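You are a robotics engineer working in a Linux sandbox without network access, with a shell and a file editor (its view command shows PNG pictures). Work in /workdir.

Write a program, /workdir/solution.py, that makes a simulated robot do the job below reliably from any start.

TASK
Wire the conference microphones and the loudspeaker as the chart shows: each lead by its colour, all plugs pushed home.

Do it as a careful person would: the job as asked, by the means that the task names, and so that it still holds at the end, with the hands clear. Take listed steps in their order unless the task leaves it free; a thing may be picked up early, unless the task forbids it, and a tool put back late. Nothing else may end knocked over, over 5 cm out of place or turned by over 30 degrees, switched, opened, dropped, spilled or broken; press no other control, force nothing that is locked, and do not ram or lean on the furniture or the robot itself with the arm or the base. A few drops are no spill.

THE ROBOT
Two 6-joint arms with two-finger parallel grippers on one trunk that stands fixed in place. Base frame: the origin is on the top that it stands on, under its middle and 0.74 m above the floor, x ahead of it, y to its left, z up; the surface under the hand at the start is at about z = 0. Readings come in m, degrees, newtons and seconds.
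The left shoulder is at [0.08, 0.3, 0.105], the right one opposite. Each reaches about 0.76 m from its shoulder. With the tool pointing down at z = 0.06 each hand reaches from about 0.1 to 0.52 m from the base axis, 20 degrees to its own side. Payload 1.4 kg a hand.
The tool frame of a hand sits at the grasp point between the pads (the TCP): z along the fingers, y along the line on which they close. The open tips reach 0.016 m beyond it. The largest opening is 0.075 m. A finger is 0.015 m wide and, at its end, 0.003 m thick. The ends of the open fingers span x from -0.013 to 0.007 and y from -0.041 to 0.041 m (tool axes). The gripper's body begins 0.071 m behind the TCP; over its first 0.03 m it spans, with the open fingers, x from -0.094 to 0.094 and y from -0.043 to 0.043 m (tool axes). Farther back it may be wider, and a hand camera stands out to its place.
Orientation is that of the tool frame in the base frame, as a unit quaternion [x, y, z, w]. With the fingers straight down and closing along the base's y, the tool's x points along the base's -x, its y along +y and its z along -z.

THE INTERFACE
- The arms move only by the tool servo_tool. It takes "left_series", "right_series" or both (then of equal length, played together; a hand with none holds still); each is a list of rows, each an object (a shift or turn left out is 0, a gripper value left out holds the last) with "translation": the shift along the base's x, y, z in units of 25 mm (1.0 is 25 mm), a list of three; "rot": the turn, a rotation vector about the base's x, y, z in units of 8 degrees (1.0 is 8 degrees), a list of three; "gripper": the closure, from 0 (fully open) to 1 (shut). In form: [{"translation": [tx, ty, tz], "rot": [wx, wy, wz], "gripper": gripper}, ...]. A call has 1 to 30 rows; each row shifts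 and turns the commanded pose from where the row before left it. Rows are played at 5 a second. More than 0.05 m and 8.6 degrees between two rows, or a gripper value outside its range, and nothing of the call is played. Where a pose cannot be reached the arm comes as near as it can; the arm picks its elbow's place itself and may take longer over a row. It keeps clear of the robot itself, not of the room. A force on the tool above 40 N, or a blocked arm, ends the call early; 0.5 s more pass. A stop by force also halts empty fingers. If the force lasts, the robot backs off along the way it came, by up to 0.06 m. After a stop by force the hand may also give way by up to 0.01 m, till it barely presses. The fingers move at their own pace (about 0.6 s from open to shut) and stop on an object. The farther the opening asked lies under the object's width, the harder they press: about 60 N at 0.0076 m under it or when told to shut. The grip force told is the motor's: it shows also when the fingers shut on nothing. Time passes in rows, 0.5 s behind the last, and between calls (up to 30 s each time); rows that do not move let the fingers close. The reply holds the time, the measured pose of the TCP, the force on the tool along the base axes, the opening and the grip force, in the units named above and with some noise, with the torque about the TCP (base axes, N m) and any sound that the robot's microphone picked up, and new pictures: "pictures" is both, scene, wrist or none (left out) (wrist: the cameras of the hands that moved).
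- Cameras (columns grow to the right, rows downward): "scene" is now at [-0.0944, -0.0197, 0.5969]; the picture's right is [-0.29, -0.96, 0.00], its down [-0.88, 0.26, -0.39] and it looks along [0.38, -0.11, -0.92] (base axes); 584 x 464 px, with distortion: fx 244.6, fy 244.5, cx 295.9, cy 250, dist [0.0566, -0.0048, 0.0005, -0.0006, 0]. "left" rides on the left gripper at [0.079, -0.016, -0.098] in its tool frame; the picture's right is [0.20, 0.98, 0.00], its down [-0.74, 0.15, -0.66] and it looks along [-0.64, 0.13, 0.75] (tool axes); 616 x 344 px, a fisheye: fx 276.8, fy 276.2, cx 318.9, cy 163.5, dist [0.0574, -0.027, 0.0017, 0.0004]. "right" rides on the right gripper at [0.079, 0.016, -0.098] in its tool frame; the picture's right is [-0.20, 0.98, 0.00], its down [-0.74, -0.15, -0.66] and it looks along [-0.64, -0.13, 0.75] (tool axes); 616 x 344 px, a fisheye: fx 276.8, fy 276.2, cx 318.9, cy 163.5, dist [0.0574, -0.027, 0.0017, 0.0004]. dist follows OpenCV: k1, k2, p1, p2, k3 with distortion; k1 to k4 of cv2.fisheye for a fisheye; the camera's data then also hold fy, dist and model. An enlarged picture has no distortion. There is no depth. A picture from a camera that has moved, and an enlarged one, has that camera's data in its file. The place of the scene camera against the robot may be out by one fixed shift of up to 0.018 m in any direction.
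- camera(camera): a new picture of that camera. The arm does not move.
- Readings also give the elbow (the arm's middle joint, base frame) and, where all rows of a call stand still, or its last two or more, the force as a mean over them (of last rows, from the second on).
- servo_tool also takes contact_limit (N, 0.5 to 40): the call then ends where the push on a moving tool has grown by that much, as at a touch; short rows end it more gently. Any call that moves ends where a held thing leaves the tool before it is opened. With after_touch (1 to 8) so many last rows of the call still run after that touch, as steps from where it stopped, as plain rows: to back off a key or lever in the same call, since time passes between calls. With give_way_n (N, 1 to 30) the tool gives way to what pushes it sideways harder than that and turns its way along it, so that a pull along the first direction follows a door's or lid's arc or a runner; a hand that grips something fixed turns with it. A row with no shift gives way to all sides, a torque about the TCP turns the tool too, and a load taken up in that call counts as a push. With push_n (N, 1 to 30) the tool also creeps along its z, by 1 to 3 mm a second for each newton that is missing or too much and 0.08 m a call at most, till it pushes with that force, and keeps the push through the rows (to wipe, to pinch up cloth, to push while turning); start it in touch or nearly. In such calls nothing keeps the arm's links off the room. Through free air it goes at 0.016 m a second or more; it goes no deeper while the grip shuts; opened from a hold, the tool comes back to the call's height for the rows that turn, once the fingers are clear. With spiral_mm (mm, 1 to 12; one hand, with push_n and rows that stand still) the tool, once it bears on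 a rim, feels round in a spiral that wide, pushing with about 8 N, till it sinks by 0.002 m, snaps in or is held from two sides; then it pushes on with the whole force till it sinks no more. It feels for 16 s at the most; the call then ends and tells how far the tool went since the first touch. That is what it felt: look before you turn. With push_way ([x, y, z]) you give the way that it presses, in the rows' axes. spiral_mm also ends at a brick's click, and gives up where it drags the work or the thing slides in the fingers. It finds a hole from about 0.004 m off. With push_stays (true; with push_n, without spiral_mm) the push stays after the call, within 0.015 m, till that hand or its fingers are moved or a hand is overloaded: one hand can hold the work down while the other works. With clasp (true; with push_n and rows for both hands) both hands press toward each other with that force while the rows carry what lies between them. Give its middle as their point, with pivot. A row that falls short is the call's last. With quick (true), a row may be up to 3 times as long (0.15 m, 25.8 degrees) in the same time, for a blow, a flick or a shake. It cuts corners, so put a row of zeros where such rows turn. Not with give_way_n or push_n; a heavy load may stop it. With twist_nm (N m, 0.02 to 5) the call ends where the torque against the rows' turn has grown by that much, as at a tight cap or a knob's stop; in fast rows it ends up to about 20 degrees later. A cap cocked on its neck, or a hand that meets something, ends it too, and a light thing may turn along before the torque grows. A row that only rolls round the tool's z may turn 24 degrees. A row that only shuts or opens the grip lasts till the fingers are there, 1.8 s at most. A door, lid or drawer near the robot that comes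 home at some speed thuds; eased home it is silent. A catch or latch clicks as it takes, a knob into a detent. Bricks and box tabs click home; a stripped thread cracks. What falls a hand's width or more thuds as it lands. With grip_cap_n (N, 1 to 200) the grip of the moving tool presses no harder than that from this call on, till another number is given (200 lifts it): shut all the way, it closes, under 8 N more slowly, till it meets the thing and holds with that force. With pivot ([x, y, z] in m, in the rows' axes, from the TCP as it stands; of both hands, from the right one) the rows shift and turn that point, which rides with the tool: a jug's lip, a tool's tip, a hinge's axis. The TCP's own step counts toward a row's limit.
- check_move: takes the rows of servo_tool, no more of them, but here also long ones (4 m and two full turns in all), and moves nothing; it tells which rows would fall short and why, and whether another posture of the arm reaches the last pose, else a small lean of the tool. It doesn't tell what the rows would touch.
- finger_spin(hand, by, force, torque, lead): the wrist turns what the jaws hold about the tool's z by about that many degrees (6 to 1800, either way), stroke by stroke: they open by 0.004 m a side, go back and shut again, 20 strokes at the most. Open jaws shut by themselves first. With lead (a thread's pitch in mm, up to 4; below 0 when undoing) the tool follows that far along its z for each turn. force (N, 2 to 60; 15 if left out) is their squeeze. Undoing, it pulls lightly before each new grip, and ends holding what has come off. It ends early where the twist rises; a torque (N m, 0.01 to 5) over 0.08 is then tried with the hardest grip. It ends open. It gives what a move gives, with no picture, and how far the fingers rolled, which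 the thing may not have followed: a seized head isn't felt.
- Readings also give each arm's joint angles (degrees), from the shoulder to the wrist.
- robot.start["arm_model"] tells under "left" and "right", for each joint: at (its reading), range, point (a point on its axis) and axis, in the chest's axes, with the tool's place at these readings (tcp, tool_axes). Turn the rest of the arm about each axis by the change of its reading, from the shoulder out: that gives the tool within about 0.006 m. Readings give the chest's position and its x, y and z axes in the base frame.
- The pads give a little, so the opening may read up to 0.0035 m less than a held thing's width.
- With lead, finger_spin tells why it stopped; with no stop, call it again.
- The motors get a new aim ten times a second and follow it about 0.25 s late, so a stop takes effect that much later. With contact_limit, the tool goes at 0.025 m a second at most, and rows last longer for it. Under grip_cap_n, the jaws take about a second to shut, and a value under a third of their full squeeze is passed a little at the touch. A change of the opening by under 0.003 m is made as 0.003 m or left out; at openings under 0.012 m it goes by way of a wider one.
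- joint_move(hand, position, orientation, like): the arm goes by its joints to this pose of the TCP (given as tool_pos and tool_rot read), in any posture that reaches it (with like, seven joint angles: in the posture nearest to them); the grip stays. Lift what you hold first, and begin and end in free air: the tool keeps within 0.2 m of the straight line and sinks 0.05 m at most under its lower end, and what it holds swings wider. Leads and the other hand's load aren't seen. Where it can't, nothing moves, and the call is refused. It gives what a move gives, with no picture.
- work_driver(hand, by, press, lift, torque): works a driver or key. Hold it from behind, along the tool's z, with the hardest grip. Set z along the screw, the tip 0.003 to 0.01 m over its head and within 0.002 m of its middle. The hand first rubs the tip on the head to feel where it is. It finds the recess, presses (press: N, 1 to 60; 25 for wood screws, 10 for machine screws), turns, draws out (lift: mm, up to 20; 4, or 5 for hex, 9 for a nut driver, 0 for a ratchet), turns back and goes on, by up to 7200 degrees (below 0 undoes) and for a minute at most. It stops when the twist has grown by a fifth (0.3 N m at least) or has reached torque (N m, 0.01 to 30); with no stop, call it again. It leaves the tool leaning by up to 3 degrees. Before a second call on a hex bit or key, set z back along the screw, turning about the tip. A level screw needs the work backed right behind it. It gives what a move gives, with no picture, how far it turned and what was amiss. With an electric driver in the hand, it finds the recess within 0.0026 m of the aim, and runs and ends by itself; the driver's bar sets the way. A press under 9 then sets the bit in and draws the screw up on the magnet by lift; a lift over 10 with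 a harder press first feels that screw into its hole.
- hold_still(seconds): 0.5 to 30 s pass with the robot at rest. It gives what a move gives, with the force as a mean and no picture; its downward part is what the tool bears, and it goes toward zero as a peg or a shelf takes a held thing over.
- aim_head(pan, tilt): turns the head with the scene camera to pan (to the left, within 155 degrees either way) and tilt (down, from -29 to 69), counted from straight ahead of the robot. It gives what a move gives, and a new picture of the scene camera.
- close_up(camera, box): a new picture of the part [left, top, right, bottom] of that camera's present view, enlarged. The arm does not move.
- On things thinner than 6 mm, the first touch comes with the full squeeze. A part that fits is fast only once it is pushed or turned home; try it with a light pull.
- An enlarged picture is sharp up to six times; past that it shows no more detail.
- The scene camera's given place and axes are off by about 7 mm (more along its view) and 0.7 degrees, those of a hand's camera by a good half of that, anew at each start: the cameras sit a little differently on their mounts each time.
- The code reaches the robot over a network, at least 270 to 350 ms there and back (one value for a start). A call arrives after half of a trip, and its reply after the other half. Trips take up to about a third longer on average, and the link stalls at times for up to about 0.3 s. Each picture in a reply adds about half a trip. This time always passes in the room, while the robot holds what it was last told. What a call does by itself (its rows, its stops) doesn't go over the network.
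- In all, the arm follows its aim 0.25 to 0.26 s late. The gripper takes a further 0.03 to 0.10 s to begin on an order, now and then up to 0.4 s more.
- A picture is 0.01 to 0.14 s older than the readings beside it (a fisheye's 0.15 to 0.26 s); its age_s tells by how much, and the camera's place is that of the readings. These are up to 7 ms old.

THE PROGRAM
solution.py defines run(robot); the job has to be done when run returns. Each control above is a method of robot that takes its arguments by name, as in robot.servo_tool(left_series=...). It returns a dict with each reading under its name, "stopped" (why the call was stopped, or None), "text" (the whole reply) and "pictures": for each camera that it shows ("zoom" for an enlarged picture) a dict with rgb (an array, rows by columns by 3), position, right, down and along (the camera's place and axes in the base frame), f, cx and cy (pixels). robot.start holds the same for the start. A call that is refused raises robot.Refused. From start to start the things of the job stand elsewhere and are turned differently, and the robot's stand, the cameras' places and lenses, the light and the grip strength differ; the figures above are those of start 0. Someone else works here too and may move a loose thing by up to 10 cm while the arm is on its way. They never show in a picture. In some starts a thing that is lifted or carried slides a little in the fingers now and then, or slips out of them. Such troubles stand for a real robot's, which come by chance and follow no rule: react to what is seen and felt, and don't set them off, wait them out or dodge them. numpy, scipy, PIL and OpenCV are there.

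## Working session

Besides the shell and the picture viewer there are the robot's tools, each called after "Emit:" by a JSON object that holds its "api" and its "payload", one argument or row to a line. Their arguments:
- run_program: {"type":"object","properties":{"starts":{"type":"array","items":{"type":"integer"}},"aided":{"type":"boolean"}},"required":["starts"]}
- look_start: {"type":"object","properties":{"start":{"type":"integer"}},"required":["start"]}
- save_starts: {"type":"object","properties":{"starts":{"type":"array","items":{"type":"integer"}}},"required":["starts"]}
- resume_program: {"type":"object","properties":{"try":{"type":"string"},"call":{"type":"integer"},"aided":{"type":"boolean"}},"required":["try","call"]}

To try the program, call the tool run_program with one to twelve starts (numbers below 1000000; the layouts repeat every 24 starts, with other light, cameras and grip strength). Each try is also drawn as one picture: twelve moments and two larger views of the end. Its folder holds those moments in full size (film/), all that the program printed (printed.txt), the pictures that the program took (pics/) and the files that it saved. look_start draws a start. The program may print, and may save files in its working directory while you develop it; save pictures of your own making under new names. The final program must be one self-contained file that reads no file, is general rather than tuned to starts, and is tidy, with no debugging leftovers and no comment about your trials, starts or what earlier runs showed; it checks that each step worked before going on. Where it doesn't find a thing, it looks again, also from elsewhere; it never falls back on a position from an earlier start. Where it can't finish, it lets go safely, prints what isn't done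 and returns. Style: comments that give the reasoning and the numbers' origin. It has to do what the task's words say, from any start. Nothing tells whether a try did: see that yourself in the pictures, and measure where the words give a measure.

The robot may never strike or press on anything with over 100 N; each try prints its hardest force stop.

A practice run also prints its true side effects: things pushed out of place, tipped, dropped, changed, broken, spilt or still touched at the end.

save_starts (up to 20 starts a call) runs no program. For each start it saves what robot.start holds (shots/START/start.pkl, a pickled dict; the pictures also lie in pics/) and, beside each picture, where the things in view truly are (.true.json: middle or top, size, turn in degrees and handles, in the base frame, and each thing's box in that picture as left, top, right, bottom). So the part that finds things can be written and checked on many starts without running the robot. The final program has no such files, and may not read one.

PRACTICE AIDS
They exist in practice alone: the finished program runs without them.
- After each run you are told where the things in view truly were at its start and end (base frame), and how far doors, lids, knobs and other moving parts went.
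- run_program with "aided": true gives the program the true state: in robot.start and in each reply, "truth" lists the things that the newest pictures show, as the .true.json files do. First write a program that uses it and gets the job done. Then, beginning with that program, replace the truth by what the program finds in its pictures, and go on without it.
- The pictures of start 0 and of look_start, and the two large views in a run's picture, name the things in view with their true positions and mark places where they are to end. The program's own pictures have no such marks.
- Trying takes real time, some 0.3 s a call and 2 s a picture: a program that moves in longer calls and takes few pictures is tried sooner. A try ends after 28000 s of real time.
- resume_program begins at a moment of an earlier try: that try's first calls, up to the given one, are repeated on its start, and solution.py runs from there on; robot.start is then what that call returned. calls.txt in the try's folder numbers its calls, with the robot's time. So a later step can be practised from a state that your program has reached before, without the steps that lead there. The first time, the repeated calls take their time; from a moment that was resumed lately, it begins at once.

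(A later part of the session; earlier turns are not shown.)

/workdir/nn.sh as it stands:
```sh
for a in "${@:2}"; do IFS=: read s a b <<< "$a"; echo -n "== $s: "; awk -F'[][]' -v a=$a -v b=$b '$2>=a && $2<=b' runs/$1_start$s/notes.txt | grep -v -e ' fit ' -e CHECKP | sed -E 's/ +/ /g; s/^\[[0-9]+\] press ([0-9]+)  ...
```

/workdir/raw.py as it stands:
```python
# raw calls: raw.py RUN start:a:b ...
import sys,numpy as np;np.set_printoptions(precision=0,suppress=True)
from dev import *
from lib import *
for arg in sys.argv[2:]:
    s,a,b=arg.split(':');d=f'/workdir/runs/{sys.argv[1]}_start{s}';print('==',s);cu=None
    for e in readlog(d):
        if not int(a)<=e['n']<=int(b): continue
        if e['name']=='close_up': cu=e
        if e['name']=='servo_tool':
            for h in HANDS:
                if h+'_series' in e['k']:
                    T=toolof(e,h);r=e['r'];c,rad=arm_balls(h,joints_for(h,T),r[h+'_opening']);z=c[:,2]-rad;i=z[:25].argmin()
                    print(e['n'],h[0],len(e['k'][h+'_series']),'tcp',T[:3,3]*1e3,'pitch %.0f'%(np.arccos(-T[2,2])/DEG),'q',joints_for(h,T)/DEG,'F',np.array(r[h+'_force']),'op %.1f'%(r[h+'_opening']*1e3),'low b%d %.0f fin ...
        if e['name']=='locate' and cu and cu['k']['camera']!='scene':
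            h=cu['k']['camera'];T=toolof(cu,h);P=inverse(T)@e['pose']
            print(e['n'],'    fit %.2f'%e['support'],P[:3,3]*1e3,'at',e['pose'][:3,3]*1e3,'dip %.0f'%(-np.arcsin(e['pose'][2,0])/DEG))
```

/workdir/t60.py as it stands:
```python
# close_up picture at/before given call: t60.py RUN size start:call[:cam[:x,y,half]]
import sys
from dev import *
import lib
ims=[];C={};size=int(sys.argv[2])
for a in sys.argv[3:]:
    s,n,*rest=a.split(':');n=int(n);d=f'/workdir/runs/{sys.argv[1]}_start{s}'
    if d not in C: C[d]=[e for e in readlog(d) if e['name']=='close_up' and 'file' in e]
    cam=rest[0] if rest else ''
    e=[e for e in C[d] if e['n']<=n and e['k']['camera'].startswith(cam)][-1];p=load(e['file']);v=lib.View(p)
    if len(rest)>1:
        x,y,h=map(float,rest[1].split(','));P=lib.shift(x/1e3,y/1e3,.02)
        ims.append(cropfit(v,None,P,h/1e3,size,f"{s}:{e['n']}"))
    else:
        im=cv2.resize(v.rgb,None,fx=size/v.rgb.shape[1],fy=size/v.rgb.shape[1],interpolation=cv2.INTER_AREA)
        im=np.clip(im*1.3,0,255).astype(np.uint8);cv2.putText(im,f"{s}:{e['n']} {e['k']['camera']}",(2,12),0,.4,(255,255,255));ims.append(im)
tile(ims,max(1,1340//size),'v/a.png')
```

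View /workdir/v/a.png

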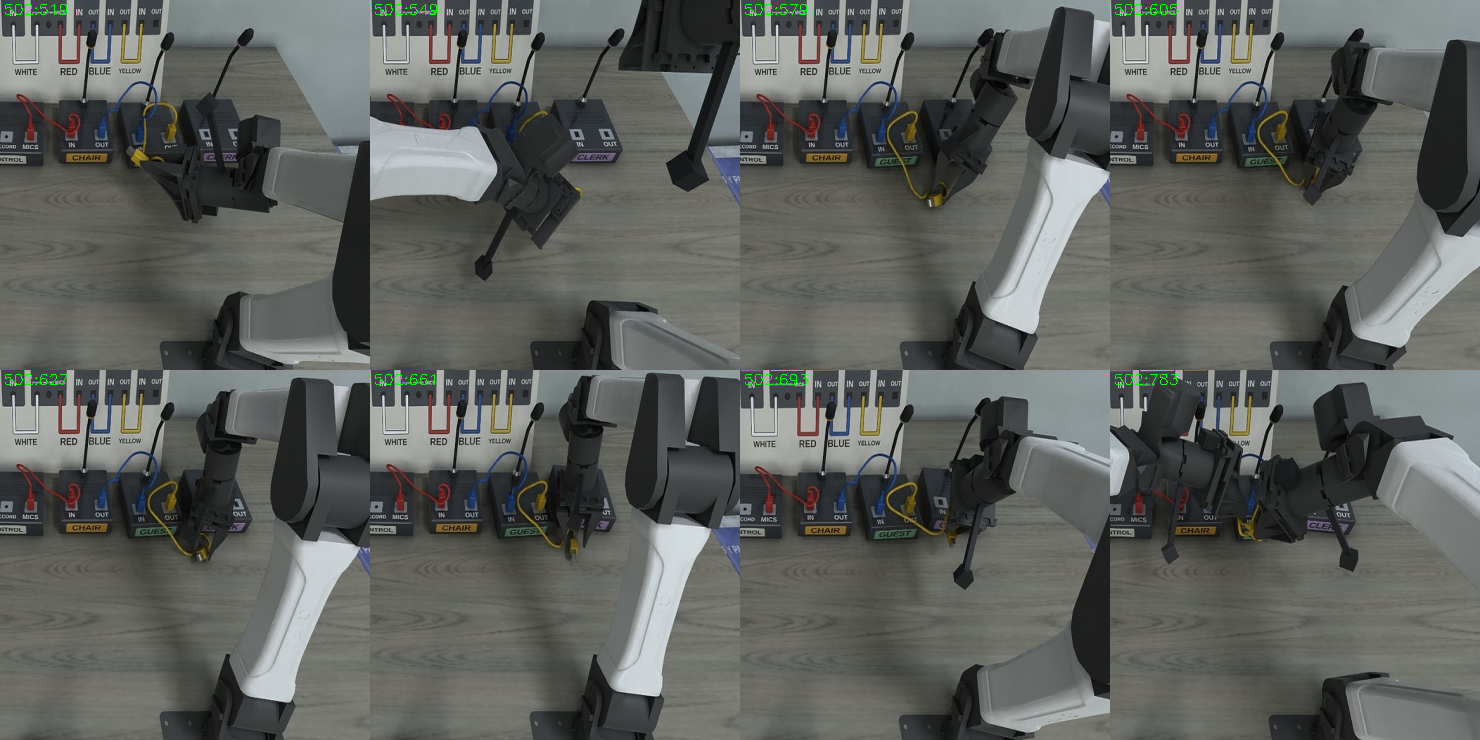

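```bash
cd /workdir; grep -h 'passed its limit' runs/048_start*/notes.txt | grep EXTRA | cut -c1-330; grep -h 'leant' runs/048_start502/notes.txt | cut -c1-250;  python raw.py 048 502:531:533 502:565:578 | cut -c1-150; python t60.py 048 440 502:531:s:330,-300,120 502:533:l 502:567:r 502:571:r 502:575:r 502:578:r
```

```text
[131] EXTRA stopped in row 5 (left hand): the force on the tool passed its limit at 40 N (the readings are from after the stop); the commanded pose is now the measured one {'heard': 'snap', 'stopped in row 5 (left hand)': 'the force on the tool passed its limit at 40 N (the readings are from after the stop); the commanded pose i
[320] EXTRA stopped in row 5 (left hand): the force on the tool passed its limit at 40 N (the readings are from after the stop); the commanded pose is now the measured one {'heard': 'snap', 'stopped in row 5 (left hand)': 'the force on the tool passed its limit at 40 N (the readings are from after the stop); the commanded pose i
[256] EXTRA stopped in row 5 (right hand): the force on the tool passed its limit at 40 N (the readings are from after the stop); the commanded pose is now the measured one {'heard': 'snap', 'stopped in row 5 (right hand)': 'the force on the tool passed its limit at 40 N (the readings are from after the stop); the commanded pose
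[518] EXTRA stopped in row 19 (right hand): the force on the tool passed its limit at 40 N (the readings are from after the stop); the commanded pose is now the measured one {'stopped in row 19 (right hand)': 'the force on the tool passed its limit at 40 N (the readings are from after the stop); the commanded pose is now the mea
[63] EXTRA None {'the left forearm leant on something, up to 14 N': ''}
[65] EXTRA None {'the left forearm leant on something, up to 11 N': ''}
[581] EXTRA None {'the right forearm leant on something, up to 8 N': ''}
[653] EXTRA None {'the right forearm leant on something, up to 7 N': ''}
[655] EXTRA None {'the right forearm leant on something, up to 5 N': ''}
== 502
532 l 27 tcp [ 264.5 -249.    51.6] pitch 43 q [-69.9  44.   68.5  24.3   4.1  10.8] F [ 0.7 -2.9  0.8] op 60.5 low b14 38 fing 35  
533     fit 0.62 [-53.7  -5.5  87.4] at [ 308.6 -338.    25.1] dip 2
533     fit 0.73 [-60.2  -4.6  99.4] at [ 315.8 -348.8   20.8] dip 14
533     fit 0.74 [-62.1  -4.4 101.9] at [ 317.4 -351.3   20.2] dip 15
533     fit 0.90 [-43.1  -6.2  75.4] at [ 300.  -324.5   26.7] dip 2
== 502
566 r 21 tcp [ 291.4 -307.9   81.2] pitch 8 q [-15.   -1.  117.   65.    7.7 -43.1] F [ 0.  -0.4  0.5] op 60.3 low b0 45 fing 62  
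567     fit 0.73 [-31.4  -8.3  91.4] at [ 302.5 -326.4  -13.4] dip 0
567     fit 0.79 [-31.1  -8.2  91.4] at [ 302.5 -326.1  -13.3] dip 54
567     fit 0.93 [-18.7  -5.7  72.7] at [ 297.8 -316.9    6.8] dip 0
568 r 4 tcp [ 297.2 -313.4   84.6] pitch 10 q [-15.6   5.4 110.6  70.8   7.  -44. ] F [-0.3  0.1 -0.5] op 60.3 low b0 45 fing 68  
569     fit 0.88 [-17.1  -3.8  79.7] at [ 296.1 -318.     3.1] dip 7
569     fit 0.72 [-20.2  -3.7  85.8] at [ 297.1 -319.7   -3.4] dip 8
569     fit 0.76 [-20.7  -3.7  86.3] at [ 297.4 -320.1   -4. ] dip 11
570 r 8 tcp [ 297.2 -323.3   33.8] pitch 4 q [-14.9   5.3 121.1  56.1   2.8 -44.1] F [-0.6  0.8 -1. ] op 25.3 low b0 45 fing 18  
571     fit 0.90 [ 3.1  2.5 24. ] at [ 297.1 -317.9   10. ] dip -12
572 r 7 tcp [ 306.5 -330.5   42.4] pitch 22 q [-21.   21.2 105.9  71.   12.2 -35. ] F [-1.7  2.   0.6] op 25.3 low b0 45 fing 26  
573     fit 0.67 [-11.4  -2.9  37.7] at [ 301.8 -329.5    3.2] dip -12
573     fit 0.78 [-6.6 -2.5 32.9] at [ 300.7 -327.     9.4] dip -11
574 r 6 tcp [ 313.2 -339.2   48.8] pitch 21 q [-18.8  24.3  99.6  74.8   9.1 -25. ] F [-1.9  0.5  0.1] op 25.3 low b0 45 fing 32  
575 r 4 tcp [ 310.8 -337.7   41.3] pitch 21 q [-18.8  24.2 101.5  72.9   9.2 -25.2] F [-2.7  0.3  1.2] op 25.3 low b0 45 fing 25  
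576     fit 0.92 [-1.9  2.8 31.6] at [ 306.3 -329.1   11.1] dip -13
577 r 6 tcp [ 316.  -332.3   28.8] pitch 23 q [-17.4  28.2  99.8  72.7   9.8 -23.6] F [ 0.1 -0.1  4.8] op 25.3 low b17 42 fing 12  
578     fit 0.14 [-1.8 -4.4 25.5] at [ 307.1 -329.9    4.5] dip -11
578     fit 0.40 [26.1  6.  -7.6] at [ 304.5 -313.6   45.9] dip -15
578     fit 0.94 [ 4.4  0.5 16.8] at [ 308.7 -324.7   15. ] dip -21
```

View /workdir/v/a.png

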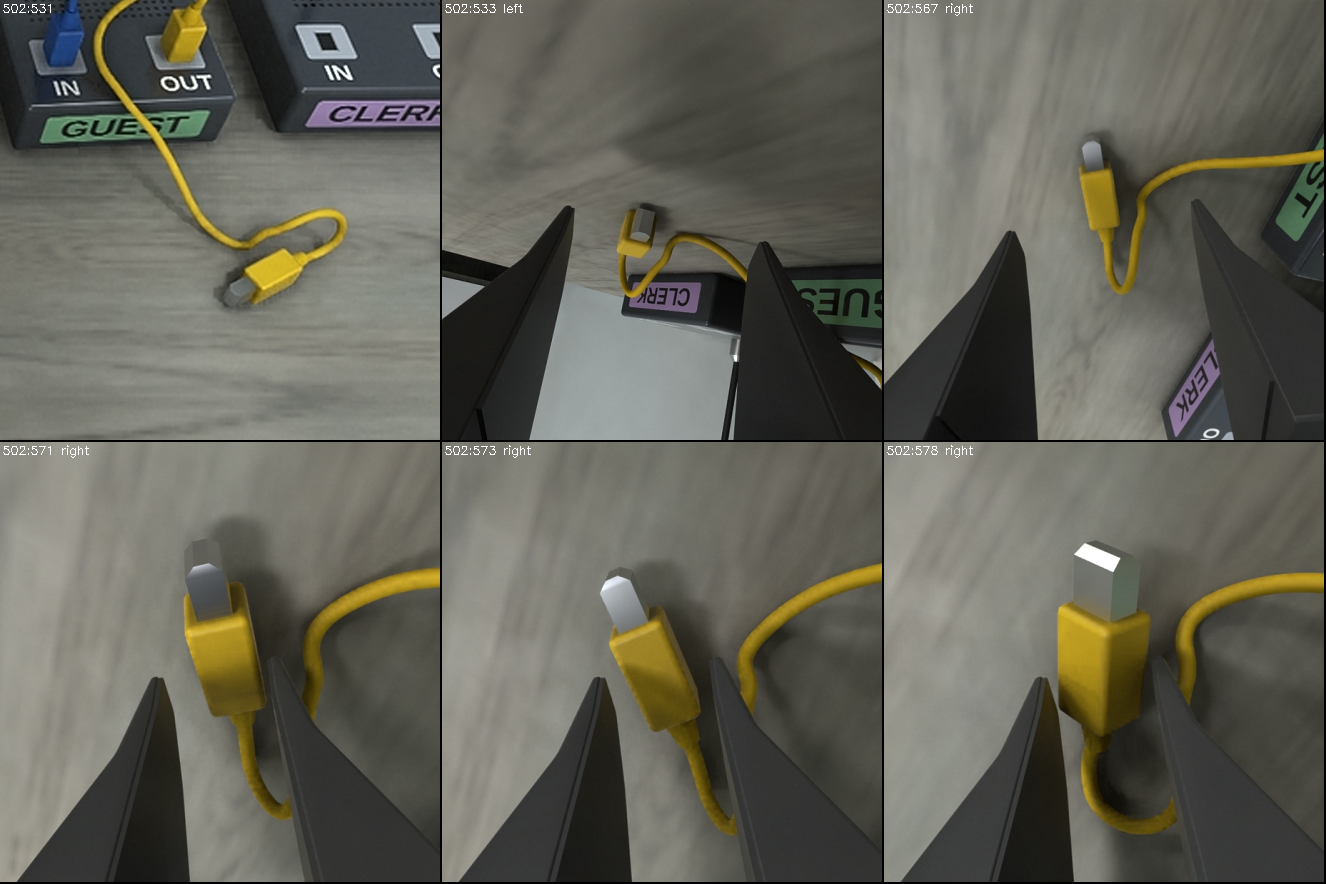

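```bash
cd /workdir; grep -l 'leant' runs/04*_start*/notes.txt; grep 'leant' runs/04[48]_start*/notes.txt | cut -c1-140; ./nn.sh 048 503:170:600 | sed 's/RETRY/\nRETRY/g' | cut -c1-260
```

```text
runs/041_start150/notes.txt
runs/041_start160/notes.txt
runs/041_start164/notes.txt
runs/044_start251/notes.txt
runs/048_start480/notes.txt
runs/048_start502/notes.txt
runs/048_start503/notes.txt
runs/044_start251/notes.txt:[493] EXTRA None {'the right wrist leant on something, up to 15 N': ''}
runs/044_start251/notes.txt:[498] EXTRA None {'the right forearm leant on something, up to 8 N': ''}
runs/044_start251/notes.txt:[499] EXTRA None {'the right forearm leant on something, up to 12 N': ''}
runs/048_start480/notes.txt:[56] EXTRA None {'the left forearm leant on something, up to 7 N': ''}
runs/048_start480/notes.txt:[58] EXTRA None {'the left forearm leant on something, up to 8 N': ''}
runs/048_start480/notes.txt:[60] EXTRA None {'the left forearm leant on something, up to 10 N': ''}
runs/048_start502/notes.txt:[63] EXTRA None {'the left forearm leant on something, up to 14 N': ''}
runs/048_start502/notes.txt:[65] EXTRA None {'the left forearm leant on something, up to 11 N': ''}
runs/048_start502/notes.txt:[581] EXTRA None {'the right forearm leant on something, up to 8 N': ''}
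runs/048_start502/notes.txt:[653] EXTRA None {'the right forearm leant on something, up to 7 N': ''}
runs/048_start502/notes.txt:[655] EXTRA None {'the right forearm leant on something, up to 5 N': ''}
runs/048_start503/notes.txt:[44] EXTRA None {'the left forearm leant on something, up to 6 N': ''}
runs/048_start503/notes.txt:[46] EXTRA None {'the left forearm leant on something, up to 6 N': ''}
runs/048_start503/notes.txt:[47] EXTRA None {'the left forearm leant on something, up to 5 N': ''}
runs/048_start503/notes.txt:[49] EXTRA None {'the left forearm leant on something, up to 6 N': ''}
runs/048_start503/notes.txt:[57] EXTRA None {'the left forearm leant on something, up to 6 N': ''}
== 503: [175] CONNECT blue t=424 [176] loose [265 69 7](-51,1,0) [318 217 7](-5,0,0) [176] pick left body cost 8.6 lean 20 t=424 [188] take left body 15.9 [-2.5 1. 13.3] lean 20 [189] pass_to right nose t=452 [207] 
RETRY the right camera does not show the blue plug @ t [207] let_go right t=500 [223] take right nose 7.0 [-1.1 -0.7 35. ] lean -90 [223] let_go left t=543 [225] pass_to left body t=547 [236] take left body 14.2 [-0.2 0.3 10.3] lean 129 [236] let_go right t=57
RETRY there is no place to lay the lead out with this  [241] landing [224 175 8](-97,0,0) 0 [241] lay_out left t=580 [249] loose [212 237 7](-139,-1,0) [249] pick right nose cost 4.8 lean -162 t=625 [265] 
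RETRY the right hand does not get to the plug @ close_ [265] let_go right t=654 [268] landing [254 133 8](-91,0,0) 1 [268] lay_out left t=664 [276] loose [223 192 7](-132,-2,3) [276] pick right nose cost 3.1 lean -156 t=702 [287] 
RETRY the right hand shut on 0.0 mm, not on a plug's n [287] take right nose 0.0 [-22.1 -4.3 31.7] lean -156 [287] let_go right t=728 [291] 
RETRY there is no place to lay the lead out with this  [291] landing [274 228 8](-70,0,0) 2 [291] lay_out left t=738 [298] loose [215 284 7](-113,-4,1) [298] pick right nose cost 3.1 lean -144 t=791 [310] 
RETRY the right hand shut on 0.0 mm, not on a plug's n [310] take right nose 0.0 [-17.4 -5. 32.3] lean -151 [310] let_go right t=819 [314] landing [253 133 8](-91,0,0) 3 [314] lay_out left t=830 [322] loose [215 197 7](-136,-2,2) [322] pick right nose cost 4.5
RETRY the right hand does not get to the plug @ close_ [334] let_go right t=906 [337] 
RETRY there is no place to lay the lead out with this  [337] landing [282 217 8](-76,0,0) 4 [337] lay_out left t=918 [344] loose [208 303 7](-134,-4,0) [344] pick right nose cost 7.1 lean -150 t=974 [360] 
RETRY the right hand shut on 0.0 mm, not on a plug's n [360] take right nose 0.0 [-20.9 -0.3 29.2] lean -154 [360] let_go right t=1014 [364] 
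RETRY there is no place to lay the lead out with this  [364] 
RETRY there is no place to lay the lead out with this  [364] landing [269 153 8](-85,0,0) 5 [364] lay_out left t=1024 [372] loose [246 210 7](-117,-3,1) [372] pick right nose cost 3.1 lean -156 t=1084 [383] 
RETRY the right hand shut on 0.0 mm, not on a plug's n [383] take right nose 0.0 [-23.9 -0.1 28.8] lean -156 [383] 
RETRY the right hand cannot get the other blue plug @  [383] SETBACK far the right hand cannot get the other blue p [384] SETBACK the right hand cannot get the other blue plug [385] PRINT Setback with the blue lead: the right hand canno [385] let_go right t=11
RETRY the right hand cannot get at the blue plug @ pic [458] landing [247 197 8](-136,0,0) 1 [458] lay_out left t=1303 [466] loose [288 187 8](148,4,1) [466] 
RETRY the blue plug cannot be got at @ pick_up<fetch_f [467] landing [266 139 8](-98,0,0) 2 [467] lay_out left t=1340 [475] loose [245 194 8](-71,3,0) [475] pick right nose cost 2.7 lean -162 t=1386 [477] 
RETRY the right hand cannot get at the blue plug @ pic [480] 
RETRY there is no place to lay the lead out with this  [480] landing [211 177 8](-137,0,0) 3 [480] lay_out left t=1408 [488] loose [256 172 8](150,2,0) [488] 
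RETRY the blue plug cannot be got at @ pick_up<fetch_f [489] landing [205 228 8](-111,0,0) 4 [489] lay_out left t=1462 [497] loose [263 241 7](179,0,0) [497] 
RETRY the blue plug cannot be got at @ pick_up<fetch_f [498] landing [264 151 8](-115,0,0) 5 [498] lay_out left t=1503 [506] loose [275 203 8](-87,4,0) [506] pick right nose cost 2.4 lean -162 t=1546 [508] 
RETRY the right hand cannot get at the blue plug @ pic [508] 
RETRY the right hand cannot get the other blue plug @  [508] SETBACK far the right hand cannot get the other blue p [509] SETBACK the right hand cannot get the other blue plug [510] PRINT Setback with the blue lead: the right hand canno [511] lay_down left t=1
RETRY the blue plug cannot be got at @ pick_up<fetch_f [569] landing [251 122 8](-101,0,0) 1 [569] lay_out left t=1725 [577] loose [279 201 7](-20,0,0) [577] 
RETRY the blue plug cannot be got at @ pick_up<fetch_f [578] 
RETRY there is no place to lay the lead out with this  [578] 
RETRY there is no place to lay the lead out with this  [578] 
RETRY there is no place to lay the lead out with this  [578] SETBACK far there is no place to lay the lead out with [579] SETBACK there is no place to lay the lead out with thi [580] PRINT Setback with the blue lead: there is no place to [580] lay_down left t=
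```

```bash
cd /workdir; python raw.py 048 502:589:604 502:615:626 | cut -c1-125 | awk '/ fit /{l=$0;next}{if(l)print l;l="";print}END{print l}'; python t60.py 048 330 502:594:r 502:598:r 502:601:r 502:604:r 502:619:r 502:622:r 502:626:r 502:660:r 502:724:r 502:760:l 502:772:l 502:782:l
```

```text
== 502
589 r 12 tcp [ 303.1 -333.6   78.1] pitch 4 q [-11.8   0.1 114.7  60.9   0.6 -19.8] F [0.  0.4 1.2] op 60.3 low b0 45 fing 61
590     fit 0.92 [-13.9  -0.6  71.9] at [ 320.  -341.7    7.3] dip -1
591 r 6 tcp [ 287.5 -319.2   72. ] pitch 19 q [ -2.6 -15.6 129.6  49.5  -9.9 -27.4] F [ 0.1  1.  -0.9] op 60.3 low b0 45 fing
592     fit 0.76 [-30.9  -2.9  92.9] at [ 336.2 -354.    -5.5] dip -3
593 r 7 tcp [ 315.4 -338.8   35.8] pitch 20 q [ -6.3  -7.3 131.8  37.6  -9.7 -24. ] F [ 1.5  0.5 -0.1] op 25.3 low b0 45 fing
594     fit 0.89 [ 3.7  0.6 28.2] at [ 320.7 -342.1    8. ] dip -0
595 r 6 tcp [ 320.2 -341.7   20.1] pitch 20 q [ -6.9  -4.4 133.1  33.5  -9.5 -23.4] F [-2.7  0.7 -0.8] op 25.3 low b0 45 fing
596     fit 0.80 [1.3 1.3 8.8] at [ 322.3 -341.8   11.4] dip -13
597 r 6 tcp [ 323.3 -343.3   24.2] pitch 7 q [ -9.6   7.1 119.8  47.7  -5.1 -21.6] F [-2.3  0.7 -0.3] op 25.3 low b0 45 fing 
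598     fit 0.86 [-1.4  0.8 12.9] at [ 325.9 -344.6   11.6] dip -14
599 r 4 tcp [ 326.2 -343.5   31.3] pitch 7 q [ -9.4   8.4 116.6  51.   -5.7 -22.9] F [-2.8  0.4 -0.2] op 25.3 low b0 45 fing 
600 r 5 tcp [ 327.7 -344.4   23.2] pitch 7 q [ -9.7   9.6 117.3  49.4  -5.4 -22.8] F [-1.5  1.3  0.1] op 25.3 low b0 45 fing 
601     fit 0.69 [-7.5  0.6 13.3] at [ 335.  -349.3   10.7] dip -11
602 r 5 tcp [ 332.3 -346.1   31.4] pitch 8 q [-10.1   6.9 118.1  47.6  -3.8 -17.5] F [ 1.6  0.4 -1.1] op 25.3 low b0 45 fing 
603 r 4 tcp [ 334.  -347.2   25. ] pitch 9 q [-10.3   7.  119.5  45.2  -3.6 -17.2] F [-1.5  0.8 -1.3] op 25.3 low b0 45 fing 
604     fit 0.77 [-2.3 -0.6 15.9] at [ 337.8 -350.2    9.7] dip -8
== 502
615 r 13 tcp [ 321.3 -344.1   80.3] pitch 3 q [-12.7   5.7 108.4  63.    0.5 -17.5] F [ 0.6 -0.5 -1.1] op 60.3 low b0 45 fing
616     fit 0.94 [-12.8   1.   74.2] at [ 336.7 -350.     6.8] dip -1
617 r 6 tcp [ 321.4 -322.1   75.4] pitch 16 q [  0.7   5.6 109.9  62.7 -15.7 -27.8] F [-1.1 -0.3 -0.2] op 60.3 low b0 45 fing
618     fit 0.67 [-26.9  -4.4  85.2] at [ 346.  -360.7   -1.5] dip -5
619 r 7 tcp [ 337.7 -345.4   38.5] pitch 16 q [ -3.4  11.4 112.   54.  -16.1 -23.7] F [-2.5 -0.6 -1.9] op 25.3 low b0 45 fing
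620     fit 0.87 [ 2.8  2.6 29.3] at [ 337.2 -350.1    9.3] dip -1
621 r 4 tcp [ 339.2 -343.4   40.1] pitch 16 q [ -3.2  11.3 111.7  54.2 -15.7 -24. ] F [ 1.1 -0.7 -0.9] op 25.3 low b0 45 fing
622     fit 0.89 [ 3.5  0.9 31.2] at [ 337.5 -349.5    9.4] dip -1
623 r 6 tcp [ 339.2 -346.7   25.1] pitch 16 q [ -3.7  12.1 114.4  50.2 -15.7 -23.3] F [1.2 0.7 0.9] op 25.3 low b0 45 fing 6 
624     fit 0.74 [ 0.2 -0.2 13.5] at [ 339.5 -350.5   12.1] dip -13
625 r 6 tcp [ 344.7 -348.7   23.4] pitch 13 q [ -6.5  23.5 101.4  62.7 -11.2 -22. ] F [-0.4  0.  -0.5] op 25.3 low b0 45 fing
626     fit 0.70 [-2.6 -0.5  7.2] at [ 345.7 -351.6   16.4] dip -21
```

View /workdir/v/a.png

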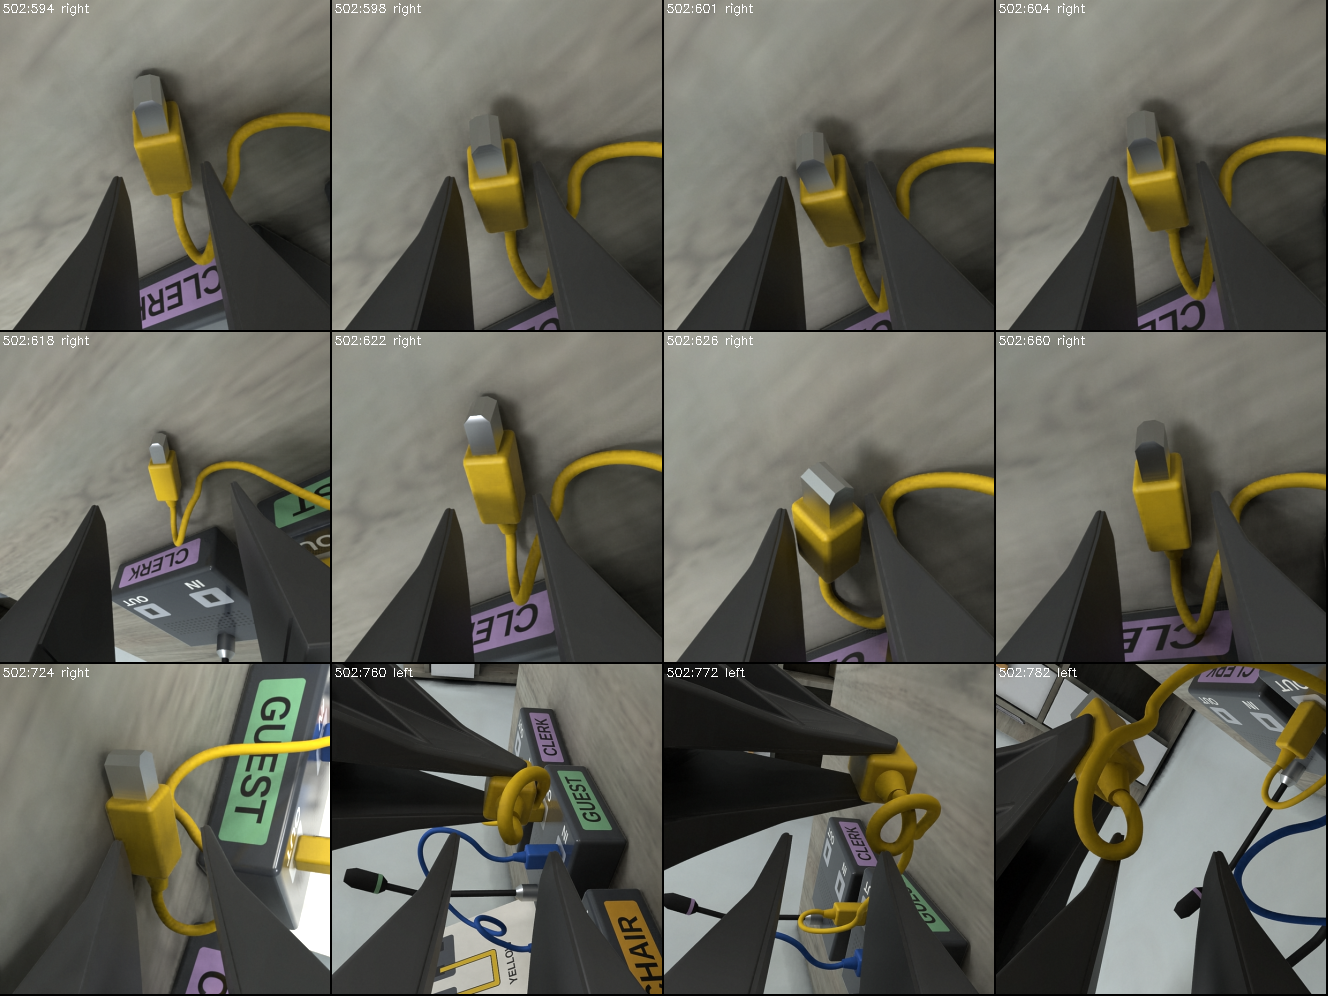

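```bash
cd /workdir; cat > rw.sh <<'E'
python raw.py "$@" | cut -c1-150 | awk '/ fit /{l=$0;next}{if(l)print l;l="";print}END{print l}' | sed -E 's/ +/ /g'
E
chmod +x rw.sh; ./rw.sh 048 503:277:287 503:373:383 503:40:58 480:54:61 502:61:66; python t60.py 048 330 503:176:s 503:276:s 503:283:r 503:286:r 503:309:r 503:382:r 503:265:r 503:466:s 503:475:s 503:477:r 503:506:s 503:577:s
```

```text
== 503
277 r 25 tcp [187.5 137.1 67.9] pitch 30 q [ 67.6 24.7 90.8 36.4 10.1 -26.8] F [-0.8 -0.3 -0.2] op 60.0 low b0 45 fing 42 
278 fit 0.60 [-50.1 16.8 56.6] at [212.9 205.5 42.1] dip 1
279 r 8 tcp [207.4 182. 64.3] pitch 39 q [ 65.3 29.9 88.4 25.3 16.5 -28.9] F [-0.9 -1.8 0.3] op 29.9 low b0 45 fing 42 
280 fit 0.78 [-17.3 -5.9 44.8] at [223.4 216.1 33.9] dip 9
281 r 5 tcp [205.1 173.8 60.3] pitch 44 q [ 65. 25.7 98. 15.4 17.3 -27.3] F [ 0.7 1.9 -0.1] op 29.9 low b0 45 fing 39 
282 fit 0.71 [-21.2 -3.6 43.9] at [222.6 213.1 37. ] dip 8
283 r 5 tcp [205. 180.1 48.2] pitch 42 q [ 66. 28.4 95.6 16.6 15.1 -27.4] F [-1.8 -3.7 -1.6] op 29.9 low b0 45 fing 27 
284 fit 0.70 [-22.4 1.6 32.3] at [220.2 214. 35.4] dip 8
285 r 4 tcp [201.7 184.1 50. ] pitch 42 q [ 66.5 28.4 95.4 16. 15.1 -27.7] F [-0.5 -0.8 -0.7] op 29.9 low b0 45 fing 28 
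286 fit 0.75 [-22.1 -4.3 31.7] at [220.7 214.6 35.1] dip 8
287 r 2 tcp [201.5 184.3 50.2] pitch 43 q [ 66.5 28.4 95.5 15.8 15.1 -27.6] F [-0.4 -0.7 -1.1] op 0.0 low b0 45 fing 36 
== 503
373 r 24 tcp [221.3 150.4 65.5] pitch 22 q [66.6 37.9 68.3 53.1 8.5 -8.5] F [-0.9 1.1 -0.2] op 60.0 low b0 45 fing 44 
374 fit 0.67 [-60.4 12.3 53.9] at [241.3 224.8 37.9] dip 1
375 r 8 tcp [236.5 197.1 66. ] pitch 30 q [65.6 45. 58.1 50.1 13.2 -8.7] F [-0.1 -0.3 -0.7] op 29.9 low b0 45 fing 46 
376 fit 0.82 [-20.2 -0.5 50.9] at [245.8 237.3 30. ] dip 2
377 r 4 tcp [234.2 193.8 57.8] pitch 30 q [65.5 44.3 61.2 48. 14.1 -8.3] F [ 1.2 3.5 -0.4] op 29.9 low b0 45 fing 38 
378 fit 0.88 [-26. -0.7 42.7] at [246. 234.4 31.1] dip 7
379 r 6 tcp [232.5 202.1 45. ] pitch 34 q [66.3 40.4 72.3 34.9 12.7 -9.4] F [ 0.2 -0.3 -1.6] op 29.9 low b0 45 fing 26 
380 fit 0.86 [-21.6 -1.6 28.3] at [244.6 233. 32. ] dip 7
381 r 4 tcp [232.6 199.6 44.2] pitch 34 q [66.4 39.8 73.4 34.4 12.2 -8.8] F [-2.3 -3.1 -1.7] op 29.9 low b0 45 fing 25 
382 fit 0.85 [-23.9 -0.1 28.8] at [244.5 233.1 32.4] dip 7
383 r 2 tcp [232.3 199.9 44.5] pitch 34 q [66.5 39.8 73.4 34.5 12. -8.9] F [-0.9 -1. -1.1] op 0.0 low b0 45 fing 29 
== 503
40 l 18 tcp [155. 23.5 83.8] pitch 9 q [-60.9 14.7 99.2 69.2 -8.7 37.4] F [0.5 0. 0.8] op 60.0 low b0 45 fing 65 
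41 fit 0.79 [-38.6 7.5 68.8] at [182.1 13.2 10. ] dip -14
42 l 8 tcp [184.9 16.2 42.5] pitch 13 q [-56.2 24.4 96.9 65.3 -11.1 31. ] F [ 0.2 -1.1 -0.7] op 33.9 low b0 45 fing 24 
43 fit 0.98 [-5.2 0.4 30.4] at [182.9 14. 11.8] dip 4
44 l 5 tcp [182.9 12.8 44. ] pitch 18 q [-54.5 24.4 97.7 64.1 -16.8 26.7] F [-1.1 -2.7 1. ] op 33.9 low b0 45 fing 24 
45 fit 0.98 [-7.4 8.7 31. ] at [183.8 14.4 11. ] dip 4
46 l 5 tcp [187.5 20. 50.1] pitch 19 q [-52.7 23.8 97.5 65.7 -17.5 25.9] F [-2.9 -0.9 -0.3] op 33.9 low b0 45 fing 30 
47 l 4 tcp [188.8 17.6 48.2] pitch 19 q [-52.7 23.8 97.8 64.7 -17.5 26.1] F [-1.7 -1.5 1. ] op 33.9 low b0 45 fing 28 
48 fit 0.94 [-5.7 3.2 37.6] at [183.7 14.2 10.6] dip 4
49 l 7 tcp [186.9 16.6 25.1] pitch 18 q [-53.3 25.5 100.7 60.1 -16.8 27.4] F [-1.3 -0.7 1. ] op 33.9 low b0 45 fing 5 
50 fit 0.96 [-1.1 -1.4 14.9] at [182.9 13.5 10.9] dip 3
51 l 4 tcp [186.9 16.4 25.1] pitch 18 q [-53.3 24.8 101.5 59.1 -16.9 27.5] F [-1.2 -1.2 1.2] op 33.9 low b0 45 fing 5 
52 fit 0.96 [-1. -1.4 14.8] at [183. 13.2 11.1] dip 3
53 l 4 tcp [187. 17.7 29.4] pitch 18 q [-53.1 24.8 100.8 60.5 -17. 27.3] F [ 0.5 -0.9 -1. ] op 33.9 low b0 45 fing 9 
54 l 4 tcp [185.2 18.5 24.9] pitch 18 q [-53.3 24.3 102.4 58.8 -16.8 28. ] F [-0.3 -0.6 0. ] op 33.9 low b0 45 fing 5 
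55 fit 0.95 [-3.1 -3. 14.7] at [182.6 13. 10.8] dip 2
56 l 2 tcp [185.2 18.7 25.9] pitch 18 q [-53.3 24.3 102.2 59.1 -16.9 27.9] F [-0.4 0.2 -0.9] op 16.2 low b0 45 fing 8 
57 l 8 tcp [186.1 20.6 75.3] pitch 18 q [-52.9 21.6 94.5 70.5 -16.9 27.7] F [ 1.3 -2.3 0.5] op 16.2 low b0 45 fing 57 
58 l 18 tcp [194. 58. 127.9] pitch 49 q [-42.5 -17.7 125.8 46.3 -43. -53.1] F [-0.4 0.4 0.2] op 16.2 low b0 45 fing 114 
== 480
54 l 5 tcp [372.5 61. 164.9] pitch 57 q [-12.9 23. 93.2 66.5 -56.6 83.3] F [ 0.7 -0.4 0.1] op 60.1 low b0 45 fing 130 
55 fit 0.95 [-35.2 6.2 78. ] at [357. 17.9 92.4] dip -7
56 l 9 tcp [362.8 45. 114.1] pitch 58 q [-15.6 26.3 101.3 52.6 -57.9 81.1] F [-3.7 -0.1 0.5] op 27.1 low b0 45 fing 77 
57 fit 0.89 [-1.5 2.8 37.3] at [352. 16.2 92.6] dip -7
58 l 4 tcp [360.3 41.4 113.4] pitch 58 q [-16.2 27.1 100.6 53.7 -58.3 80.9] F [0.6 1.4 2.2] op 27.1 low b0 45 fing 76 
59 fit 0.95 [-3.1 0.6 33.6] at [352.2 15.7 93.1] dip -7
60 l 6 tcp [356.2 22.7 95. ] pitch 59 q [-19.2 27. 105.8 41.4 -58.5 87.2] F [-1.8 -0.1 0.2] op 27.1 low b18 38 fing 56 
61 fit 0.92 [2.8 1.2 6.4] at [352.8 16.6 93.8] dip -7
== 502
61 r 15 tcp [307.9 3.8 102.4] pitch 74 q [ 29.7 6. 148.1 -43.1 40.6 -76.9] F [ 1.5 -7.8 -1.6] op 10.6 low b0 45 fing 87 
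62 l 30 tcp [324.6 75.7 136.5] pitch 58 q [-12.5 18.1 107. 58.7 -58.1 60.8] F [ 2.1 -0.9 -0.8] op 60.1 low b0 45 fing 92 
63 l 8 tcp [335.7 74.8 139. ] pitch 59 q [-11.8 18.4 107.2 59.6 -58.7 76.3] F [1.4 1.2 0.1] op 60.3 low b0 45 fing 99 
64 fit 0.96 [20.3 27.5 41.2] at [295.4 40.2 131.8] dip -9
65 l 7 tcp [310.4 76.4 134.2] pitch 58 q [-12.5 6.7 122.3 46.8 -57.6 96.6] F [ 1.6 6.8 -2.5] op 27.3 low b0 45 fing 99 
66 fit 0.91 [20.9 11.4 36.5] at [292.5 36.7 132.6] dip -8
```

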